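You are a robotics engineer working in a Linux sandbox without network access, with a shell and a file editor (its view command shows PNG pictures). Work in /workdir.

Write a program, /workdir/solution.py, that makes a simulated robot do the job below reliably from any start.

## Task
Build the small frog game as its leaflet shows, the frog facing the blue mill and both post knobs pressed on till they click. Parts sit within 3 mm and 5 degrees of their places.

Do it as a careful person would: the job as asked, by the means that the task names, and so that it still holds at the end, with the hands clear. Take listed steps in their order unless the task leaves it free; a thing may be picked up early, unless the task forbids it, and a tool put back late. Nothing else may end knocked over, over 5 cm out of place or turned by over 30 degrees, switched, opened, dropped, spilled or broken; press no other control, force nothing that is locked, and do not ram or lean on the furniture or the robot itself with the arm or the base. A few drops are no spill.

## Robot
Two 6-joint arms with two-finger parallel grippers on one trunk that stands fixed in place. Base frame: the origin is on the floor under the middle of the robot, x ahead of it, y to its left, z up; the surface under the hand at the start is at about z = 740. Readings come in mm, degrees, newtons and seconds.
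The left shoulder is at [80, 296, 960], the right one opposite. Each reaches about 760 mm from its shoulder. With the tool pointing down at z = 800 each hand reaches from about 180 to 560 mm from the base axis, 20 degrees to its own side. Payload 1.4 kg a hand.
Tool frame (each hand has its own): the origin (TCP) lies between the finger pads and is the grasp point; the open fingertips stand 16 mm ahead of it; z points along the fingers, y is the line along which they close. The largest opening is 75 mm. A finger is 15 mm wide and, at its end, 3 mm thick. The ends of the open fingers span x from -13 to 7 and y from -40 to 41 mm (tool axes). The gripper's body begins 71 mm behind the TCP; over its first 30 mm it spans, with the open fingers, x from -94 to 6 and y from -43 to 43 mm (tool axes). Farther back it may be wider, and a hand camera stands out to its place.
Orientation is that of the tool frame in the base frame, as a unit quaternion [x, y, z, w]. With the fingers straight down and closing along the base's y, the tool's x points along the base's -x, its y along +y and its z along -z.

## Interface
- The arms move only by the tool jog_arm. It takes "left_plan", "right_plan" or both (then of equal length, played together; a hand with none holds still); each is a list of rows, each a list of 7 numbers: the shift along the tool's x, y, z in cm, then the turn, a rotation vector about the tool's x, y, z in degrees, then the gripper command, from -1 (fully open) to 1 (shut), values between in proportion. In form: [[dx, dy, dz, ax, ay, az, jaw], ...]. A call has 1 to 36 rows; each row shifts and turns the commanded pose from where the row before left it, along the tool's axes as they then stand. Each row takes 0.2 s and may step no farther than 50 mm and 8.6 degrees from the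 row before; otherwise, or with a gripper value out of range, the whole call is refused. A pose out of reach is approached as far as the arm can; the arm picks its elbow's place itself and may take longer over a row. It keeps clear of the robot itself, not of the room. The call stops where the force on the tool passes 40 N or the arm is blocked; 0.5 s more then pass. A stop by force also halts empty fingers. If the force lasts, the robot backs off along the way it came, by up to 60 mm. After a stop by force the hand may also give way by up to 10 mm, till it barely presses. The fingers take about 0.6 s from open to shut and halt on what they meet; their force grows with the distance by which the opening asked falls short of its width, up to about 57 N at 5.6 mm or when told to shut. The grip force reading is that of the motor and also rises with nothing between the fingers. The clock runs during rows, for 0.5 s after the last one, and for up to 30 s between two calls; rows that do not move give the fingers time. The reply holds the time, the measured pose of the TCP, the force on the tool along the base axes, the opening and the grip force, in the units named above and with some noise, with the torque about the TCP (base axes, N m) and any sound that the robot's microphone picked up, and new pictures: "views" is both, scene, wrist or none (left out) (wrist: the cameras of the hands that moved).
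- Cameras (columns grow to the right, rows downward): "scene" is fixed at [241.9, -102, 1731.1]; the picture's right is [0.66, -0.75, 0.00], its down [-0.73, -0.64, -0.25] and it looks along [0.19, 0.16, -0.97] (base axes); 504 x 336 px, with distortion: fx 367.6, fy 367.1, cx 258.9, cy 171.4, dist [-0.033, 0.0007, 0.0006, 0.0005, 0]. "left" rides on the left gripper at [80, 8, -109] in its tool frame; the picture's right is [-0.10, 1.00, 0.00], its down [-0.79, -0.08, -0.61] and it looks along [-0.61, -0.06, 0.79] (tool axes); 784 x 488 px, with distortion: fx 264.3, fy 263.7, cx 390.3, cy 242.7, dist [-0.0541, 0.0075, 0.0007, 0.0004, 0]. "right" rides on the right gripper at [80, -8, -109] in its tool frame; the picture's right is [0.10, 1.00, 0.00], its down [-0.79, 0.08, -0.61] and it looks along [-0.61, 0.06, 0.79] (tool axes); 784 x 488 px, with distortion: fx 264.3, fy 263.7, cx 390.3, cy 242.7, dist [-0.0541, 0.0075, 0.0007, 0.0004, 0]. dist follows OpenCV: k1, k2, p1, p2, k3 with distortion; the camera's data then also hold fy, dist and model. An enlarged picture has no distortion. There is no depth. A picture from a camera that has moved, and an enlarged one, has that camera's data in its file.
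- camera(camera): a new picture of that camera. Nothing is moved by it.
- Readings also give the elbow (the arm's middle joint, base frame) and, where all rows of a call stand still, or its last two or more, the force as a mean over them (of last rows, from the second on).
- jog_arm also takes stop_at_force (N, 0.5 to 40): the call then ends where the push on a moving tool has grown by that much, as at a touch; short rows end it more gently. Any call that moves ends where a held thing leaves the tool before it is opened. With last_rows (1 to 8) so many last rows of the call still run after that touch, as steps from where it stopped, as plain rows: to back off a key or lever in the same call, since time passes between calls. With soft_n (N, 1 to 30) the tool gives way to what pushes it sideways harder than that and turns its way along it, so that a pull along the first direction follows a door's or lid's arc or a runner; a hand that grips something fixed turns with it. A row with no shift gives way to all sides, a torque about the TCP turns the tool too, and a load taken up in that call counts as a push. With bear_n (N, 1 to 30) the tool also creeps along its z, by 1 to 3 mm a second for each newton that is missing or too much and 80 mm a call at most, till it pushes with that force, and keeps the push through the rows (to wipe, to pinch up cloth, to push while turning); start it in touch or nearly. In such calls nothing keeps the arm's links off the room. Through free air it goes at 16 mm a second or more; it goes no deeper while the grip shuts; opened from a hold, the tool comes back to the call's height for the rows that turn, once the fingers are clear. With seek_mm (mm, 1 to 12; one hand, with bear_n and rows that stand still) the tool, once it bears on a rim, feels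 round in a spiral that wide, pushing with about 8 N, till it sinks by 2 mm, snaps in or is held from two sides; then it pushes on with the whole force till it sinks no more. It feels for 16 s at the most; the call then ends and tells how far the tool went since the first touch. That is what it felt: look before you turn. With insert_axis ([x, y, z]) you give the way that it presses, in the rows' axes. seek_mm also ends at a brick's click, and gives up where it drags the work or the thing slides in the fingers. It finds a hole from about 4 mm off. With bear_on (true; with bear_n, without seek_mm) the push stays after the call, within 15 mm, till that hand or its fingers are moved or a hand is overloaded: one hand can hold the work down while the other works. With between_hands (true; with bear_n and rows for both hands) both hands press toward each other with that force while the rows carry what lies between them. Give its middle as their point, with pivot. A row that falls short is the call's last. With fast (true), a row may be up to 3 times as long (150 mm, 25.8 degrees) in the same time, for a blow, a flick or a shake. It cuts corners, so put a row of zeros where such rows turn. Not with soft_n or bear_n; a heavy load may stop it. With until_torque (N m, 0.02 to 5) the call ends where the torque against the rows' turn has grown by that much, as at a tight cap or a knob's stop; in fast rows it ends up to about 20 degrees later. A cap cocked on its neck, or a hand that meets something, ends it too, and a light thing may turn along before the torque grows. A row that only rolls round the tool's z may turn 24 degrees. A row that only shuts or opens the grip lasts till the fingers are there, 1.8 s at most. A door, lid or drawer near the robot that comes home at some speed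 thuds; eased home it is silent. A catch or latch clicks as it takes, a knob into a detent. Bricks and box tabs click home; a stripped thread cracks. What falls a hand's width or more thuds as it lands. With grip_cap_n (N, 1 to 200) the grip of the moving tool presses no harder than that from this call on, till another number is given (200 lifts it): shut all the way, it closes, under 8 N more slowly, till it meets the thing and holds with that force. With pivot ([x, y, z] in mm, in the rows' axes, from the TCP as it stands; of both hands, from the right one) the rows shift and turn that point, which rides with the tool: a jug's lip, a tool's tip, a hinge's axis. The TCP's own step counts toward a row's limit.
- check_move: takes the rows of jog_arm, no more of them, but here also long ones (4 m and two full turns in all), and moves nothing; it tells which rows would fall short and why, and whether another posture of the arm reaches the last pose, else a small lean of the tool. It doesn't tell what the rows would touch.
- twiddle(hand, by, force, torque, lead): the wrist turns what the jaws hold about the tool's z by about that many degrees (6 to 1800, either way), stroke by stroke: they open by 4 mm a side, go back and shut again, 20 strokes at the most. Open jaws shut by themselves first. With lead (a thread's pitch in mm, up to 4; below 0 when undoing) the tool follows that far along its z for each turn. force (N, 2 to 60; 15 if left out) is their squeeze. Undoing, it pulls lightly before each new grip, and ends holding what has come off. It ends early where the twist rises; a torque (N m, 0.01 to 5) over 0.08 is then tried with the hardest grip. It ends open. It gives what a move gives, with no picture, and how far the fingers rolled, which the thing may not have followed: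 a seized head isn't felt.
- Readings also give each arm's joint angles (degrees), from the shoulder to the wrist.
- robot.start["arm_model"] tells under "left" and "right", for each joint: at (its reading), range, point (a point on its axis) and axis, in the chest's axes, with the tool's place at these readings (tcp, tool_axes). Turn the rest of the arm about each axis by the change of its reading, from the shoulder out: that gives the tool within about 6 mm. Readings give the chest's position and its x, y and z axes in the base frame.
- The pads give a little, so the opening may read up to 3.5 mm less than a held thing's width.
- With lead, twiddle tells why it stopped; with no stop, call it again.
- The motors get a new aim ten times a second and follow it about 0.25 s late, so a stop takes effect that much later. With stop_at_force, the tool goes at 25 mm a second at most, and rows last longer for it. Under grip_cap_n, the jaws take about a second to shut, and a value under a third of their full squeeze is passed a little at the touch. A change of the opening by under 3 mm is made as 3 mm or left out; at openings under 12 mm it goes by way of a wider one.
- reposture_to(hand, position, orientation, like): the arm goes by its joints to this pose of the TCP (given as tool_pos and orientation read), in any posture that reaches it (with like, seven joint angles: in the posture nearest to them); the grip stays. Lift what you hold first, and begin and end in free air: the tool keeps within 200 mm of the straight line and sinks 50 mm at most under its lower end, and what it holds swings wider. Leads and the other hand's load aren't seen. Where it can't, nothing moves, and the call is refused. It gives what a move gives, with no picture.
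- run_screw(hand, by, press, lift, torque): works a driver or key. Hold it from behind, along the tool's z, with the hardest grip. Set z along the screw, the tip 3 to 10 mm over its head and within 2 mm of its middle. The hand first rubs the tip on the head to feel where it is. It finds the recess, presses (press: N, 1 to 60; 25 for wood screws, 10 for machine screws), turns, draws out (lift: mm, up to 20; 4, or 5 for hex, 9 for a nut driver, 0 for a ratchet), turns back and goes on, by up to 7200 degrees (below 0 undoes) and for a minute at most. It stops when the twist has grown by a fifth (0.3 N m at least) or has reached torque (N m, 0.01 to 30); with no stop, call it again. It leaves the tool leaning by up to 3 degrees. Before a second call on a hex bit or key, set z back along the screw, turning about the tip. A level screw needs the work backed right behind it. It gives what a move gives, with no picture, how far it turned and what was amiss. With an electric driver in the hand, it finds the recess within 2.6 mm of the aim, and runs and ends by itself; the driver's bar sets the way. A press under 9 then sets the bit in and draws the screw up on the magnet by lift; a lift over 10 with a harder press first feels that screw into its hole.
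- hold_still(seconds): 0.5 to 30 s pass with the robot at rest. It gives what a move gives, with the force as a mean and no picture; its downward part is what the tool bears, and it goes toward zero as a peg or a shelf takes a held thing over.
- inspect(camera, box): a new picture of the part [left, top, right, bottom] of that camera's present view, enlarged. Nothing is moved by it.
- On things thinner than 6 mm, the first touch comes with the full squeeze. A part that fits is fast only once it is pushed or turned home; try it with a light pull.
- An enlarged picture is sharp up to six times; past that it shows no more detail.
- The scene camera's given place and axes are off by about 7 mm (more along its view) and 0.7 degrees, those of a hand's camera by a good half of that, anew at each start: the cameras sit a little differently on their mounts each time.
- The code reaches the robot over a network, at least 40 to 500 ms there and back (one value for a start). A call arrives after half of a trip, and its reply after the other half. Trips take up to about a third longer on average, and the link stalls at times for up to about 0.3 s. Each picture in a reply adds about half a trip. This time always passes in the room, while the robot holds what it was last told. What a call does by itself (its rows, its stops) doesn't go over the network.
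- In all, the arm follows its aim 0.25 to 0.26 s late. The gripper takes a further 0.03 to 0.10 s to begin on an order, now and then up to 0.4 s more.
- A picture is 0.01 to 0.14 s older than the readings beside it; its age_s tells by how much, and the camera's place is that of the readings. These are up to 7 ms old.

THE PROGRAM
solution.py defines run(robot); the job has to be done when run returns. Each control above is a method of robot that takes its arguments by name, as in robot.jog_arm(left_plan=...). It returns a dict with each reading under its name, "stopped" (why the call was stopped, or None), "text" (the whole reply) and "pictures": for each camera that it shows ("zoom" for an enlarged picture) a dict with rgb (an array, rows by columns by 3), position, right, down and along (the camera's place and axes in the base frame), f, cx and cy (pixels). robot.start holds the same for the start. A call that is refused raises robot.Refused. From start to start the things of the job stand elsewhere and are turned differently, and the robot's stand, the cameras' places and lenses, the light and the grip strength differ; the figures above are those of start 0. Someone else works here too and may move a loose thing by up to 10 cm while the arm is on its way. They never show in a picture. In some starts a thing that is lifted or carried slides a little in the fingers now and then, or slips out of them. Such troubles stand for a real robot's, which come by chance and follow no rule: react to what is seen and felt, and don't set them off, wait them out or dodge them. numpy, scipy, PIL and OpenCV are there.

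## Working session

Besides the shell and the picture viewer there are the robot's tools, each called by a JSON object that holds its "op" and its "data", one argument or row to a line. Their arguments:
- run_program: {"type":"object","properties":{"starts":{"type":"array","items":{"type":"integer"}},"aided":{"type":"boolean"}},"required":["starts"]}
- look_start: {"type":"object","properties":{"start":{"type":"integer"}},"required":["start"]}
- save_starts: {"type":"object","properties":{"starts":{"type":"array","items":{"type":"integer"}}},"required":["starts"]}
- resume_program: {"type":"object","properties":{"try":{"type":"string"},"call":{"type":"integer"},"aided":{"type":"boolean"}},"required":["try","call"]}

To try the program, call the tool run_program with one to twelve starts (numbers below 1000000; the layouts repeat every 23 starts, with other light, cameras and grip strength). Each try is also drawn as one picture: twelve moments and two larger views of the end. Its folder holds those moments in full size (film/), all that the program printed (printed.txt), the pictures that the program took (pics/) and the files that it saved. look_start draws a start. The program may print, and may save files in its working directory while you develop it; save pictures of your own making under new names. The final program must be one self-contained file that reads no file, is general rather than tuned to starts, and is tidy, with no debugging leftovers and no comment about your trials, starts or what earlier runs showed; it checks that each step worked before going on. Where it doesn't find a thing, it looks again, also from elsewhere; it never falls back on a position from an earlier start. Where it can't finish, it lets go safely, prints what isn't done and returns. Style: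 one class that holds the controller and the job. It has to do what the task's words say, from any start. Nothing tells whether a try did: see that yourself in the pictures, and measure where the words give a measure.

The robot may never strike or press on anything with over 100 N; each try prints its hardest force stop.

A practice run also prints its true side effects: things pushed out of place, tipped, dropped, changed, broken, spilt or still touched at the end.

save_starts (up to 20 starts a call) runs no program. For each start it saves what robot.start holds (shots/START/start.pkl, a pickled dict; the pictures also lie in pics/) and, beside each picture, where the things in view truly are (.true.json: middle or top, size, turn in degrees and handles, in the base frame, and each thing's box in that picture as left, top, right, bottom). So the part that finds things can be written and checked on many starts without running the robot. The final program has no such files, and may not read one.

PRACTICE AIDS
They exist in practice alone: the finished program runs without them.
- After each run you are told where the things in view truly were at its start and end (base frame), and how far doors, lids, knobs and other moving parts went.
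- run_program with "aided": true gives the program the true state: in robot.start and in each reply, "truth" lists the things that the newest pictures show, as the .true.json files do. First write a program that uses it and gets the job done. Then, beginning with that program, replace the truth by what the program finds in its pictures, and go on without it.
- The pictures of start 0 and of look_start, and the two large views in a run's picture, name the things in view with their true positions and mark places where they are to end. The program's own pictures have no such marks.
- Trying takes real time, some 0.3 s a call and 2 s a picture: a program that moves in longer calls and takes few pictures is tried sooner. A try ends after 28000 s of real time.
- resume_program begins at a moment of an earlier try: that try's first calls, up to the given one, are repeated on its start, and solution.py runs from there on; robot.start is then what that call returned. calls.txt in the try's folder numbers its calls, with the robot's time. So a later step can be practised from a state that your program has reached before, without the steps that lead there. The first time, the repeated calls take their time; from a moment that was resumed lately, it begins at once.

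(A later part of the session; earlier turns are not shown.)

{"op": "run_program", "data": {
  "starts": [1,2,4,5,6,7,9,10,13,21,0,18]
}}

```text
start 1: the program ran to its end; ended at 1555 s after 572 calls; force stops 0; side effects: none; picture: runs/036_start1/film.png
truly, at the start (base frame, mm): small frog game base middle [455.0, -80.0, 818.0], turned -90.0 degrees; brass frog middle [308.0, -13.0, 777.0], turned -76.0 degrees; blue mill middle [510.0, -351.0, 753.0], turned 38.0 degrees; yellow bridge middle [431.0, -336.0, 760.0], turned -166.0 degrees; sloping side board middle [457.0, 72.0, 785.0], turned 9.0 degrees; yellow bridge middle [647.0, -306.0, 760.0], turned 126.0 degrees; sloping side board middle [451.0, 109.0, 785.0], turned 9.0 degrees; lettered back board middle [445.0, 147.0, 794.0], turned 9.0 degrees; top rail middle [316.0, -44.0, 746.0], turned -83.0 degrees; yellow sun middle [371.0, -356.0, 766.0], turned -135.0 degrees; post knob middle [504.0, 253.0, 753.0], turned 42.0 degrees; post knob middle [595.0, 32.0, 753.0], turned 137.0 degrees; brass follower middle [340.0, 500.0, 745.0], turned -90.0 degrees; peg holder middle [415.0, -260.0, 752.0], turned -90.0 degrees; piston wing nut middle [430.0, 470.0, 751.0], turned -90.0 degrees; piston spacer middle [340.0, 600.0, 752.0], turned -90.0 degrees
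truly, at the end (base frame, mm): small frog game base middle [455.0, -80.0, 818.0], turned -90.0 degrees; brass frog middle [480.0, -79.0, 797.0], turned -90.0 degrees; blue mill middle [405.0, -81.0, 807.0], turned 90.0 degrees; yellow bridge middle [405.0, -138.0, 794.0], turned -90.0 degrees; sloping side board middle [456.0, 19.0, 820.0], turned 0.0 degrees; yellow bridge middle [405.0, -22.0, 794.0], turned 90.0 degrees; sloping side board middle [456.0, -179.0, 820.0], turned 0.0 degrees; lettered back board middle [540.0, -79.0, 829.0], turned 90.0 degrees; top rail middle [540.0, -79.0, 881.0], turned 90.0 degrees; yellow sun middle [540.0, -78.0, 903.0], turned 90.0 degrees; post knob middle [539.0, 19.0, 901.0], turned 110.0 degrees; post knob middle [540.0, -179.0, 901.0], turned 21.0 degrees; peg holder middle [415.0, -260.0, 752.0], turned -90.0 degrees; board holder middle [450.0, 106.0, 754.0], turned 9.0 degrees; scrap tray middle [550.0, 470.0, 753.0], turned -90.0 degrees
Setback: the bridge is not where it was
The game is built.
end call 572 t=1555 cpu=530
wall 3082 07:06

start 2: the simulator could not run this start; take another

start 4: the simulator could not run this start; take another

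start 5: the simulator could not run this start; take another

start 6: the simulator could not run this start; take another

start 7: the program ran to its end; ended at 1280 s after 459 calls; force stops 0; side effects: none; picture: runs/036_start7/film.png
truly, at the start (base frame, mm): small frog game base middle [403.0, 26.0, 818.0], turned -94.0 degrees; brass frog middle [393.0, -160.0, 776.0], turned -88.0 degrees; blue mill middle [503.0, -264.0, 753.0], turned 60.0 degrees; yellow bridge middle [254.0, 24.0, 773.0], turned 67.0 degrees; sloping side board middle [420.0, 193.0, 785.0], turned -13.0 degrees; yellow bridge middle [228.0, -122.0, 760.0], turned -122.0 degrees; sloping side board middle [428.0, 230.0, 785.0], turned -13.0 degrees; lettered back board middle [436.0, 267.0, 794.0], turned -13.0 degrees; top rail middle [253.0, 75.0, 746.0], turned -90.0 degrees; yellow sun middle [499.0, -130.0, 776.0], turned 167.0 degrees; post knob middle [232.0, 256.0, 753.0], turned -155.0 degrees; post knob middle [309.0, 284.0, 753.0], turned 32.0 degrees; peg holder middle [394.0, -160.0, 752.0], turned -88.0 degrees; brass follower middle [290.0, 600.0, 745.0], turned -90.0 degrees; piston wing nut middle [380.0, 570.0, 751.0], turned -90.0 degrees; piston spacer middle [290.0, 700.0, 752.0], turned -90.0 degrees
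truly, at the end (base frame, mm): small frog game base middle [404.0, 26.0, 818.0], turned -94.0 degrees; brass frog middle [428.0, 25.0, 797.0], turned -95.0 degrees; blue mill middle [354.0, 30.0, 807.0], turned 86.0 degrees; yellow bridge middle [350.0, -29.0, 794.0], turned 86.0 degrees; sloping side board middle [412.0, 124.0, 820.0], turned -4.0 degrees; yellow bridge middle [358.0, 88.0, 794.0], turned -94.0 degrees; sloping side board middle [398.0, -73.0, 820.0], turned -4.0 degrees; lettered back board middle [487.0, 19.0, 829.0], turned -94.0 degrees; top rail middle [488.0, 21.0, 881.0], turned 86.0 degrees; yellow sun middle [489.0, 21.0, 903.0], turned 86.0 degrees; post knob middle [481.0, -79.0, 901.0], turned 14.0 degrees; post knob middle [495.0, 119.0, 901.0], turned -43.0 degrees; board holder middle [428.0, 229.0, 754.0], turned -13.0 degrees; peg holder middle [392.0, -159.0, 752.0], turned -88.0 degrees; piston wing nut middle [380.0, 570.0, 751.0], turned -90.0 degrees; brass follower middle [290.0, 600.0, 745.0], turned -90.0 degrees
The game is built.
end call 459 t=1280 cpu=412
wall 2851 07:06

start 9: the program ran to its end; ended at 1378 s after 459 calls; force stops 0; side effects: none; picture: runs/036_start9/film.png
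truly, at the start (base frame, mm): small frog game base middle [405.0, 70.0, 818.0], turned -90.0 degrees; brass frog middle [547.0, 83.0, 764.0], turned 86.0 degrees; blue mill middle [577.0, -192.0, 753.0], turned 161.0 degrees; yellow bridge middle [285.0, 115.0, 760.0], turned -92.0 degrees; sloping side board middle [379.0, 240.0, 785.0], turned -24.0 degrees; yellow bridge middle [225.0, 185.0, 760.0], turned -59.0 degrees; sloping side board middle [395.0, 274.0, 785.0], turned -24.0 degrees; lettered back board middle [410.0, 309.0, 794.0], turned -24.0 degrees; top rail middle [265.0, 65.0, 746.0], turned -89.0 degrees; yellow sun middle [229.0, -48.0, 766.0], turned 60.0 degrees; post knob middle [247.0, 278.0, 753.0], turned 173.0 degrees; post knob middle [214.0, 84.0, 753.0], turned 168.0 degrees; board holder middle [395.0, 274.0, 754.0], turned -24.0 degrees; peg holder middle [365.0, -110.0, 752.0], turned -90.0 degrees; piston wing nut middle [380.0, 620.0, 751.0], turned -90.0 degrees
truly, at the end (base frame, mm): small frog game base middle [405.0, 70.0, 818.0], turned -90.0 degrees; brass frog middle [430.0, 70.0, 797.0], turned -90.0 degrees; blue mill middle [356.0, 68.0, 807.0], turned -90.0 degrees; yellow bridge middle [355.0, 128.0, 794.0], turned -91.0 degrees; sloping side board middle [405.0, 168.0, 820.0], turned 0.0 degrees; yellow bridge middle [355.0, 12.0, 794.0], turned -90.0 degrees; sloping side board middle [405.0, -30.0, 820.0], turned 0.0 degrees; lettered back board middle [489.0, 68.0, 829.0], turned 90.0 degrees; top rail middle [489.0, 69.0, 881.0], turned -90.0 degrees; yellow sun middle [490.0, 69.0, 903.0], turned 90.0 degrees; post knob middle [489.0, 169.0, 901.0], turned -136.0 degrees; post knob middle [489.0, -29.0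, 901.0], turned 88.0 degrees; board holder middle [393.0, 271.0, 754.0], turned -24.0 degrees; peg holder middle [365.0, -110.0, 752.0], turned -90.0 degrees; piston wing nut middle [380.0, 620.0, 751.0], turned -90.0 degrees; brass follower middle [290.0, 650.0, 745.0], turned -90.0 degrees
The game is built.
end call 459 t=1378 cpu=435
wall 2864 07:06

start 10: the simulator could not run this start; take another

start 13: the simulator could not run this start; take another

start 21: the simulator could not run this start; take another

start 0: the simulator could not run this start; take another

start 18: the simulator could not run this start; take another
```

```bash
cd /workdir && cat src/a_math.py src/b_shapes.py src/c_kit.py
```

```text
"""Builds the small frog game in the leaflet's order.

Every part and the game's base are described by a model made of convex pieces. The hand cameras
fit these models to the edges in their pictures, which tells where the hand, the part in it and the
part's seat truly are. Lengths are in mm and angles in degrees; a pose is a 4 x 4 matrix.
"""
import functools
import itertools
from types import SimpleNamespace as Record

import cv2
import numpy as np
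from scipy import ndimage
from scipy.linalg import block_diag
from scipy.optimize import least_squares
from scipy.spatial import ConvexHull
from scipy.spatial.transform import Rotation

X, Y, Z = np.eye(3)


# ---------------------------------------------------------------- poses

def turn(vector):
    """Rotation matrix (or a stack of them) of a rotation vector in degrees."""
    return Rotation.from_rotvec(np.array(vector, float), degrees=True).as_matrix()


def turn_of(matrix):
    """Rotation vector in degrees of a rotation matrix or a pose."""
    axes = matrix[..., :3, :3]
    return Rotation.from_matrix(np.array(axes).reshape(-1, 3, 3)).as_rotvec(degrees=True).reshape(axes.shape[:-1])


def pose(place=(0, 0, 0), axes=np.eye(3)):
    out = np.zeros(np.broadcast_shapes(np.shape(place)[:-1], np.shape(axes)[:-2]) + (4, 4))
    out[..., :3, :3], out[..., :3, 3], out[..., 3, 3] = axes, place, 1
    return out


def spin(vector):
    return pose(axes=turn(vector))


def inverse(m):
    axes = np.swapaxes(m[..., :3, :3], -1, -2)
    return pose(-(axes @ m[..., :3, 3:])[..., 0], axes)


def carry(m, points):
    """The points, given in the frame of a pose (or of each of a stack), in the outer frame."""
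    points = np.asarray(points, float)
    if points.ndim == 1:
        return m[..., :3, :3] @ points + m[..., :3, 3]
    return points @ np.swapaxes(m[..., :3, :3], -1, -2) + m[..., None, :3, 3]


def norm(v):
    return np.linalg.norm(v, axis=-1)


def unit(v):
    return v / np.maximum(norm(v), 1e-9)[..., None]


def offset(a, b):
    """Shift and turn that take pose a to pose b, in the outer axes, as six numbers."""
    return np.concatenate([b[..., :3, 3] - a[..., :3, 3],
                           turn_of(b[..., :3, :3] @ np.swapaxes(a[..., :3, :3], -1, -2))], -1)


def moved(m, step):
    """The pose after a shift and a turn about its own origin, both in the outer axes."""
    step = np.asarray(step, float)
    return pose(m[..., :3, 3] + step[..., :3], turn(step[..., 3:]) @ m[..., :3, :3])


def apart(a, b):
    """Distance and angle between two poses."""
    step = offset(a, b)
    return norm(step[..., :3]), norm(step[..., 3:])


def between(a, b, shares):
    return moved(a, np.asarray(shares)[..., None] * offset(a, b))


def raised(m, height):
    return pose(height * Z) @ m



def heading(m):
    """The angle of the pose's x axis about the vertical."""
    return np.degrees(np.arctan2(m[1, 0], m[0, 0]))

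# ---------------------------------------------------------------- shapes

GREEN, RED, YELLOW, BLUE, CREAM, WOOD, DARK, PLAIN = range(8)


def convex(points, colour, fillet=0.0):
    """The convex hull of the points as a piece: its face planes and the edges between them."""
    points = np.array(points, float)
    hull = ConvexHull(points)
    _, first, face = np.unique(hull.equations.round(4) + 0.0, axis=0, return_index=True, return_inverse=True)
    face, planes = face.ravel(), hull.equations[first]
    edges = np.array([(*sorted(np.delete(hull.simplices[i], k)), face[i], face[j])
                      for i, beside in enumerate(hull.neighbors) for k, j in enumerate(beside) if face[i] < face[j]])
    return Record(points=points, planes=planes, colour=colour, fillet=fillet, oval=None, ends=points[edges[:, :2]],
                  sides=planes[edges[:, 2:], :3], triangles=points[hull.simplices])


def block(xs, ys, zs, colour, fillet=0.0, frame=np.eye(4)):
    return convex(carry(frame, list(itertools.product(xs, ys, zs))), colour, fillet)


def prism(outline, axis, ends, colour, fillet=0.0):
    """A convex outline drawn out along one axis."""
    return convex([np.insert(np.array(p, float), axis, end) for p in outline for end in ends], colour, fillet)


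def ring(radius, count):
    angles = np.arange(count) * 2 * np.pi / count
    return radius * np.c_[np.cos(angles), np.sin(angles)]


def lathe(profile, axis, middle, colour, count=20):
    """A turned piece; the profile lists (radius, height along the axis)."""
    return convex([np.insert(p + middle, axis, height) for radius, height in profile for p in ring(radius, count)], colour)


def oval(middle, radii, colour):
    """An ellipsoid: a coarse hull stands for its body, while its outline is worked out exactly."""
    ball = [(*p, np.sin(a)) for a in np.radians([-60, -30, 0, 30, 60]) for p in ring(np.cos(a), 10)] + [Z, -Z]
    piece = convex(np.array(ball) * radii + middle, colour)
    piece.oval, piece.ends, piece.sides = (np.array(middle, float), np.array(radii, float)), piece.ends[:0], piece.sides[:0]
    return piece


def loft(sections, colour):
    """Pieces between rectangular sections (z, xs, ys), without the edges at which they join."""
    pieces = [convex([(x, y, z) for z, xs, ys in pair for x in xs for y in ys], colour) for pair in zip(sections, sections[1:])]
    for piece in pieces:
        free = (np.abs(piece.sides[:, :, 2]).max(1) < 0.999) | (piece.ends[:, :, 2] == sections[0][0]).all(1)
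        piece.ends, piece.sides = piece.ends[free], piece.sides[free]
    return pieces


def rim(outline, height, colour):
    """The rim of a hole in a top face; the outline runs anticlockwise."""
    a = np.c_[outline, np.full(len(outline), height)]
    b = np.roll(a, -1, 0)
    return Record(ends=np.stack([a, b], 1), sides=np.stack([a * 0 + Z, unit(np.cross(Z, b - a))], 1), colour=colour, fillet=0.0)


def square(x, y, side):
    return np.array([(-1, -1), (1, -1), (1, 1), (-1, 1)]) * side / 2 + (x, y)


def shape(pieces, rims=(), spacing=None):
    """Pieces joined to one model, with their planes and edges stacked for fast use."""
    drawn = [*pieces, *rims]
    counts = [len(p.ends) for p in drawn]
    corners = np.vstack([p.points for p in pieces])
    low, high = corners.min(0), corners.max(0)
    return Record(pieces=pieces, rims=rims, corners=corners[ConvexHull(corners).vertices], low=low, high=high, middle=(low + high) / 2,
                  radius=norm(corners - (low + high) / 2).max(),
                  ends=np.vstack([p.ends for p in drawn]), sides=np.vstack([p.sides for p in drawn]),
                  colour=np.repeat([p.colour for p in drawn], counts), fillet=np.repeat([p.fillet for p in drawn], counts),
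                  hole=np.repeat(np.arange(len(drawn)) >= len(pieces), counts),
                  balls=np.array([(*p.points.mean(0), norm(p.points - p.points.mean(0)).max()) for p in pieces]),
                  field=None, skin=skin_of(pieces, spacing) if spacing else None)


def together(models):
    """Models, each with its pose, joined to one."""
    return shape([convex(carry(at, p.points), p.colour, p.fillet) for model, at in models for p in model.pieces],
                 [Record(**{**vars(r), "ends": carry(at, r.ends), "sides": r.sides @ at[:3, :3].T}) for model, at in models for r in model.rims])


def depth_in(pieces, points):
    """How far the points lie outside the nearest piece, by its planes; below 0 inside."""
    return np.min([(points @ p.planes[:, :3].T + p.planes[:, 3]).max(-1) for p in pieces], 0)


def skin_of(pieces, spacing):
    """Points spread over the pieces' outer surface, about so far apart, with their corners."""
    points = [p.points for p in pieces]
    for a, b, c in np.vstack([p.triangles for p in pieces]):
        count = int(max(norm(b - a), norm(c - a), norm(c - b)) / spacing * 1.5) + 1
        i, j = np.triu_indices(count + 1)
        points.append(a + np.outer(i / count, b - a) + np.outer((j - i) / count, c - a))
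    points = np.vstack(points)
    points = points[depth_in(pieces, points) > -0.01]
    return points[np.unique(np.round(points / spacing + 0.13), axis=0, return_index=True)[1]]


def distance_to(model, points):
    """Distance of points, given in the model's frame, from its surface; below 0 inside."""
    if model.field is None:
        cell, low = max(1.0, model.radius / 75), model.low - 12
        grid = np.moveaxis(np.indices(np.ceil((model.high + 12 - low) / cell).astype(int) + 1, np.float32), 0, -1) * cell + low
        values = np.full(grid.shape[:3], 12.0, np.float32)
        for piece in model.pieces:
            near = tuple(map(slice, ((piece.points.min(0) - model.low) / cell).astype(int),
                             ((piece.points.max(0) + 12 - low) / cell).astype(int) + 2))
            values[near] = np.minimum(values[near], depth_in([piece], grid[near]))
        far = (ndimage.distance_transform_edt(values > cell / 2) - 0.6) * cell
        model.field = Record(low=low, cell=cell, values=np.where(values > cell, np.maximum(values, far), values))
    field = model.field
    cells = (points - field.low) / field.cell
    inside = np.clip(cells, 0, np.array(field.values.shape) - 1)
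    values = ndimage.map_coordinates(field.values, inside.reshape(-1, 3).T, order=1, mode="nearest").reshape(points.shape[:-1])
    return np.where(values > 0, np.maximum(np.hypot(values, norm(cells - inside) * field.cell),
                                           norm(points - np.clip(points, model.low, model.high))), values)


def hidden(model, eye, points):
    """Which of the points the model hides from the eye (all in the model's frame)."""
    rays = points - eye
    ways = unit(rays)
    to_balls = model.balls[:, :3] - eye
    passing = (to_balls ** 2).sum(1) - (ways @ to_balls.T) ** 2 < model.balls[:, 3] ** 2
    out = np.zeros(len(points), bool)
    for piece, near in zip(model.pieces, passing.T):
        which = np.flatnonzero(near & ~out)
        if len(which):
            slope = rays[which] @ piece.planes[:, :3].T
            at = -(piece.planes[:, :3] @ eye + piece.planes[:, 3] + 0.08 + 0.33 * piece.fillet) / (slope + 1e-12)
            enter, leave = np.where(slope < 0, at, 0).max(1), np.where(slope < 0, 1, at).min(1)
            out[which] = enter < np.minimum(leave, 1)
    return out


def outline(model, eye, spacing):
    """Points on the edges that the model shows to the eye: outer contours, creases and hole rims."""
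    facing = (model.sides * unit(eye - model.ends.mean(1))[:, None]).sum(2)
    bend = (model.sides[:, 0] * model.sides[:, 1]).sum(1)
    contour = (facing.max(1) > 0) & (facing.min(1) <= 0) & ~model.hole
    crease = (facing.min(1) > 0.08) & (bend < 0.6) & ~model.hole | model.hole & (facing[:, 0] > 0.15)
    edges = np.flatnonzero(contour | crease)
    spans = model.ends[edges, 1] - model.ends[edges, 0]
    lengths = norm(spans)
    counts = np.diff(np.round(np.r_[0, np.cumsum(lengths)] / spacing)).astype(int)
    k = np.repeat(np.arange(len(edges)), counts)
    shares = (np.arange(len(k)) - np.repeat(np.cumsum(counts) - counts, counts) + 0.5) / counts[k]
    e = edges[k]
    trim = np.minimum(model.fillet[e] / lengths[k], 0.3)
    points = model.ends[e, 0] + spans[k] * (trim + shares * (1 - 2 * trim))[:, None]
    ridge = model.sides[e].sum(1)
    across = unit(np.cross(spans[k], points - eye))
    across *= np.sign((across * np.where(model.hole[e, None], model.sides[e, 1], ridge)).sum(1) + 1e-9)[:, None]
    points += model.fillet[e, None] * (np.where(contour[e, None], across, unit(ridge)) - ridge / (1 + bend[e, None]))
    found = [(points, across, model.colour[e], np.where(model.hole[e], 2, contour[e]))]
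    for piece in model.pieces:
        if piece.oval:
            middle, radii = piece.oval
            toward = (eye - middle) / radii
            far = norm(toward)
            first = unit(np.cross(toward, (0.31, 0.57, 0.76)))
            count = max(6, int(2 * np.pi * radii.mean() / spacing))
            ball = toward / far ** 2 + ring(np.sqrt(max(1 - far ** -2, 0)), count) @ [first, np.cross(toward / far, first)]
            found.append((middle + ball * radii, unit(ball / radii), np.full(count, piece.colour), np.ones(count, int)))
    points, across, colours, kinds = (np.concatenate(column) for column in zip(*found))
    seen = ~hidden(model, eye, points)
    return Record(points=points[seen], across=across[seen], colour=colours[seen], kind=kinds[seen])

# ---------------------------------------------------------------- the kit
# A model stands on z = 0. The base's x runs along its width and its tall posts are at +y.

TABLE, DECK, RAIL = 740.0, 44.0, 134.0
HALF_TURN = [np.eye(4), spin(180 * Z)]
PEG_HOLES = [(0, 5, 15.2), (0, 75, 11.2)] + [(x, y, 9.2) for x in (-17, 17) for y in (-98, -53)]
ROUND_HOLES = ((0, -50), (-58, 30), (58, 30))
SLOTS = [pose((0, y, 10)) for y in (-38, 0, 38)]


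def peg(x, half, top):
    return convex([(x + a * w, b * w, z) for a in (-1, 1) for b in (-1, 1)
                   for w, z in ((half - 1.9, 0), (half, 2), (half, top))], YELLOW)


def slot_wall(middle, side, gap, width, top):
    """Section of one wall of a slot in the base, with its lead-in at the top."""
    return [(middle + side * a, z) for a, z in
            ((gap, DECK), (gap + width, DECK), (gap + width, top), (gap + 2, top), (gap, top - 3))]


def base_shape():
    pieces = [block((-110, 110), (-95, 95), (30, DECK), GREEN, 0.2), block((-110, 110), (-87, 95), (0, 30), RED, 0.5),
              block((-102, 102), (-95, -87), (0, 14), RED, 0.5)]
    rims = [rim(square(0, 30, 15.1), DECK, GREEN)] + [rim(ring(15.1, 24) + hole, DECK, GREEN) for hole in ROUND_HOLES]
    for s in (-1, 1):
        pieces += [block((s * 88, s * 110), (-95, -73), (DECK, DECK + 30), RED, 0.8),
                   block((s * 88, s * 110), (73, 95), (DECK, RAIL), RED, 0.8),
                   lathe([(4, RAIL), (4, 154), (1.5, 157)], 2, (s * 99, 84), WOOD, 16)]
        for t in (-1, 1):
            pieces += [prism(slot_wall(s * 99, t, 4.5, 5, DECK + 30), 1, (-73, -65), RED),
                       prism(slot_wall(s * 99, t, 4.5, 5, DECK + 30), 1, (65, 73), RED),
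                       prism(slot_wall(84, t, 4.5, 5, DECK + 86), 0, (s * 80, s * 88), RED),
                       prism(slot_wall(-50, t, 3, 5, DECK + 29), 0, (s * 19, s * 23), YELLOW)]
        rims += [rim(square(s * x, -50, 9.1), DECK, GREEN) for x in (41, 75)]
    return shape(pieces, rims)


def frog_shape():
    body = lathe([(14, 11.5), (20, 17), (21.3, 24), (20.7, 31), (17.7, 36.5), (11, 40.6), (3, 42.5)], 2, (0, 0.2), YELLOW, 24)
    pieces = [peg(0, 7, 16), convex(body.points * (1, 1.05, 1), YELLOW),
              block((-15.9, 15.9), (-32.9, -9), (20.3, 24.6), YELLOW, 1.4),
              block((-15.9, 15.9), (0, 25.9), (-2.6, 2.6), YELLOW, 1.4, pose((0, -32, 44.9), turn(-19 * X))),
              block((-12.9, 12.9), (-23.7, -12), (25.2, 38.2), PLAIN, 1.5)]
    for s in (-1, 1):
        pieces += [oval((s * 19, 8, 19.1), (6.5, 14.9, 9.2), YELLOW), oval((s * 16, -20, 15.1), (4.9, 7.9, 4), YELLOW),
                   oval((s * 10, -16, 46.7), (5.3, 5.3, 5.3), YELLOW)]
    return shape(pieces, spacing=3)


def mill_shape():
    return shape([lathe([(2.2, -27), (2.5, -26.7), (2.5, 26.7), (2.2, 27)], 0, (0, 12.7), PLAIN, 12)]
                 + [block((-17.5, 17.5), (-17, 17), (-1, 1), BLUE, 0.2, pose(12.7 * Z, turn(a * X))) for a in (45, -45)], spacing=3)


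def bridge_shape():
    return shape([block((-23, 23), (-6, 6), (31.5, 40), YELLOW, 2)] + [peg(x, 4, 11.4) for x in (-17, 17)]
                 + [block((x - 6, x + 6), (-6, 6), (11.4, 31.5), YELLOW, 0.6) for x in (-17, 17)], spacing=3)


def sun_shape():
    return shape([peg(0, 5, 11.4), block((-9, 9), (-6, 6), (11.4, 15.5), YELLOW, 0.8),
                  lathe([(18.7, -5.1), (20, -3.9), (20, 3.9), (18.7, 5.1)], 1, (0, 32.9), YELLOW, 24)], spacing=3)


def knob_shape():
    return shape([lathe([(10.7, 0), (10.7, 12)], 2, (0, 0), CREAM, 24),
                  lathe([(10.5, 12), (11.5, 15.6), (8.2, 23.1), (2, 26)], 2, (0, 0), CREAM, 24)], spacing=3)


def rail_shape():
    return shape([block((-112, 112), (-12, 12), (0, 13), GREEN, 0.2)],
                 [rim(outline, 13, GREEN) for outline in (square(0, 0, 11), ring(4.6, 16) + (99, 0), ring(4.6, 16) - (99, 0))], 5)


def board_holder_shape():
    return shape([block((-75, 75), (-52.5, 52.5), (0, 10), WOOD, 0.8)]
                 + [block((x - 7.7, x + 7.7), (y + s * 5, y + s * 11.5), (10, 28), WOOD, 0.5)
                    for x in (-45.3, 45.3) for y in (-38, 0, 38) for s in (-1, 1)], spacing=10)


def peg_holder_shape():
    return shape([block((-30, 30), (-115, 95), (0, 24), WOOD, 0.2), block((-30, 30), (95, 115), (0, 11), WOOD, 0.2)],
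                 [rim(square(*hole), 24, WOOD) for hole in PEG_HOLES], 10)


def described(model, colour, same=(np.eye(4),), **more):
    """The model with its main colour, the turns that leave it looking the same, and what else is known of it."""
    vars(model).update(colour_of=colour, same=np.array(same), **more)
    return model


# slices: level cuts, each (colour, z), by which it is searched for.
# seats: the part's poses on the base. lift: how far above its seat it first meets the base.
# pinches: where it may be gripped, each (middle, closing axis, width, what that grip costs).
# rests: turns from upright in which it may be put on the table, each with a cost.
UPRIGHT = 0 * Z
KIT = {
    "base": described(base_shape(), GREEN, slices=((GREEN, DECK - 3), (RED, DECK + 15), (RED, DECK + 65))),
    "board holder": described(board_holder_shape(), WOOD, HALF_TURN),
    "peg holder": described(peg_holder_shape(), WOOD, slices=((DARK, 24),), holes=np.array(PEG_HOLES)[:, :2]),
    "frog": described(
        frog_shape(), YELLOW, seats=[pose((0, 30, DECK - 11))], lift=11, rests=[(UPRIGHT, 1)],
        pinches=[((0, -15, 37), X, 38.5, 0), ((0, -4, 38), X, 38.5, 0.4), ((0, 8, 20), X, 51.2, 1), ((0, -5.2, 23), Y, 55.6, 2)]),
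    "mill": described(
        mill_shape(), BLUE, [half @ pose(12.7 * Z) @ spin(a * X) @ pose(-12.7 * Z) for half in HALF_TURN for a in (0, 90, 180, 270)],
        seats=[pose((0, -50, DECK + 22.5 - 12.7))], lift=9, rests=[(UPRIGHT, 0)],
        pinches=[((0, 0, 12.7), X, 54, 0), ((0, 0, 24), Y, 25.4, 0.8)]),
    "bridge": described(
        bridge_shape(), YELLOW, HALF_TURN, seats=[pose((x, -50, DECK - 11.4)) for x in (58, -58)], lift=11.4,
        rests=[(UPRIGHT, 2), (90 * X, 0), (180 * X, 0.7), (90 * Y, 1.5)],
        pinches=[((0, 0, 35), Y, 12, 0), ((16, 0, 30), Y, 12, 0.3), ((0, 0, 30), X, 46, 0.2), ((0, 3, 30), X, 46, 0.5),
                 ((17, 0, 19), X, 12, 0.8), ((0, 0, 35.7), Z, 8.5, 0.8)]),
    "side board": described(
        shape([prism([(-72, 0), (72, 0), (72, 70), (42, 70), (-72, 30)], 1, (-4, 4), RED, 0.2)], spacing=5), RED,
        seats=[pose((x, 0, DECK), turn(90 * Z)) for x in (99, -99)], lift=30, rests=[(UPRIGHT, 1)],
        pinches=[((x, 0, min(45 + 0.35 * x, 58)), Y, 8, abs(x - 10) / 60) for x in (-45, -25, -5, 15, 35, 55)]),
    "back board": described(
        shape([block((-87, 87), (-4, 4), (0, 89), CREAM, 0.5)], spacing=5), CREAM, HALF_TURN,
        seats=[pose((0, 84, DECK))], lift=90, rests=[(UPRIGHT, 1.5)],
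        pinches=[((x, 0, 78), Y, 8, abs(x) / 60) for x in (0, 25, 45, 60, 72)]),
    "rail": described(
        rail_shape(), GREEN, HALF_TURN, slices=((GREEN, 10),), seats=[pose((0, 84, RAIL))], lift=23, rests=[(UPRIGHT, 0)],
        pinches=[((x, 0, 8), Y, 24, abs(x) / 45) for x in (0, 25, 50, 75)]),
    "knob": described(
        knob_shape(), CREAM, [spin(a * Z) for a in range(0, 360, 20)], seats=[pose((x, 84, RAIL + 13)) for x in (99, -99)], lift=10,
        rests=[(UPRIGHT, 0), (90 * X, 9)], pinches=[((0, 0, 14), X, 23, 0)]),
    "sun": described(
        sun_shape(), YELLOW, HALF_TURN, seats=[pose((0, 84, RAIL + 13 - 11.4))], lift=11.4, rests=[(UPRIGHT, 2), (92 * X, 0.3)],
        pinches=[((0, 0, 37), Y, 10.2, 0), ((0, 0, 6), X, 10, 1.5)]
        + [((0, 0, 32.9), turn(a * Y) @ X, 40, 0.3 + abs(a) / 50) for a in range(0, 46, 15)]),
}
BOARDS = described(together([(KIT[kind], slot) for kind, slot in zip(("side board", "side board", "back board"), SLOTS)]),
                   RED, slices=((RED, 36), (RED, 60), (CREAM, 92)))
ORDER = ("frog", "mill", "bridge", "bridge", "side board", "side board", "back board", "rail", "knob", "knob", "sun")


@functools.lru_cache(None)
def assembly(seated):
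    """The base with these parts on it, each (kind, number of its seat)."""
    return together([(KIT["base"], np.eye(4))] + [(KIT[kind], KIT[kind].seats[k]) for kind, k in seated])


# ---------------------------------------------------------------- the gripper, in the tool's frame

WIDEST = 75.1
BACK = pose((0, 0, -28))        # from a grip to where the hand starts its approach
FINGER = ((15.5, (-5, 5.5), (0, 2.3)), (-12, (-26, 6.5), (0, 7)), (-52, (-70, 6.5), (4, 23.5)), (-68, (-94, 6.5), (5, 24)))


def fingers(gap, sections=FINGER):
    return [piece for s in (-1, 1) for piece in loft([(z, xs, s * (gap / 2 + np.array(ys))) for z, xs, ys in sections], DARK)]


@functools.lru_cache(None)
def gripper(gap):
    """What the gripper hides from its camera."""
    return shape(fingers(gap) + [block((-100, 14), (-62, 62), (-66, -170), DARK)])


@functools.lru_cache(None)
def hand_balls(gap):
    """Points on the fingers and balls round the rest of the hand, as rows of x, y, z and radius."""
    near, far = skin_of(fingers(gap, FINGER[:2]), 4.5), skin_of(fingers(gap, FINGER[1:]), 9)
    body = [(x, y, -85, 18) for x in np.linspace(-80, -8, 5) for y in np.linspace(-30, 30, 4)]
    body += [(-44, 0, z, 36) for z in (-115, -140)] + [(-44, 0, -175, 50)]
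    body += [(x, 0, -122, 12) for x in (0, 20, 40, 60)] + [(84, y, -113, 15) for y in (-7, 7)]
    return np.vstack([np.c_[near, np.zeros(len(near))], np.c_[far, np.ones(len(far))], body])


def hand_at(tools, gap, load=None):
    """The balls of the hand, and the points of its load, at these tool poses."""
    balls = hand_balls(round(gap))
    if load is not None:
        balls = np.vstack([balls, np.c_[load, np.zeros(len(load))]])
    points = carry(tools, balls[:, :3])
    return np.concatenate([points, np.broadcast_to(balls[:, 3:], points.shape[:-1] + (1,))], -1)


def opening_for(width):
    return min(width + 15, WIDEST)


def hand_clears(model, tools, gap):
    """The room between the hand and the model at each tool pose, given in the model's frame."""
    balls = hand_at(tools, gap)
    return (distance_to(model, balls[..., :3]) - balls[..., 3]).min(-1)


def joined(*tables):
    """Tables of equal columns, one after the other."""
    return Record(**{key: np.concatenate([vars(table)[key] for table in tables]) for key in vars(tables[0])})


def rows_of(table, which):
    return Record(**{key: column[which] for key, column in vars(table).items()})


@functools.lru_cache(None)
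def grips_of(kind, askew=False):
    """The grips of a part: tool poses in its frame, of those that look the same one each, with widths and costs.

    Grips that are askew do not meet the part's faces squarely; they serve to fetch it from a tight place.
    """
    model, tables = KIT[kind], []
    twists = [(a, 0, b) for a in (-26, -13, 0, 13, 26) for b in (-36, -24, -12, 0, 12, 24, 36) if a or b] if askew else [0 * Z]
    for middle, axis, width, cost in model.pinches:
        poses, costs = [], []
        for angle, flip, (depth, more) in itertools.product(range(0, 360, 8), (1, -1), ((12.5, 0.9), (9, 0.3), (4, 0))):
            along = turn(angle * axis) @ unit(np.cross(axis, np.cross(axis, Y if axis is Z else Z)))
            tool = pose(middle - depth * along, np.c_[np.cross(flip * axis, along), flip * axis, along])
            if not poses or np.abs((model.same @ tool)[:, None] - poses).max((2, 3)).min() > 0.01:
                if hand_clears(model, tool, width + 3) > 0.3:
                    poses.append(tool)
                    costs.append((cost + more, depth))
        costs, depths = np.transpose(costs)
        for twist in twists:
            about = pose(depths[:, None] * Z)
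            tools = poses @ about @ spin(twist) @ inverse(about)
            wide = min(width + norm(twist) // 12 * 6, WIDEST - 9)
            good = np.minimum(hand_clears(model, tools, opening_for(wide)), hand_clears(model, tools @ BACK, opening_for(wide))) > 3
            tables.append(rows_of(Record(pose=tools, width=np.full(len(tools), wide), depth=depths, cost=costs + norm(twist) / 12,
                                         square=np.full(len(tools), not askew)), good))
    return joined(*tables)
```

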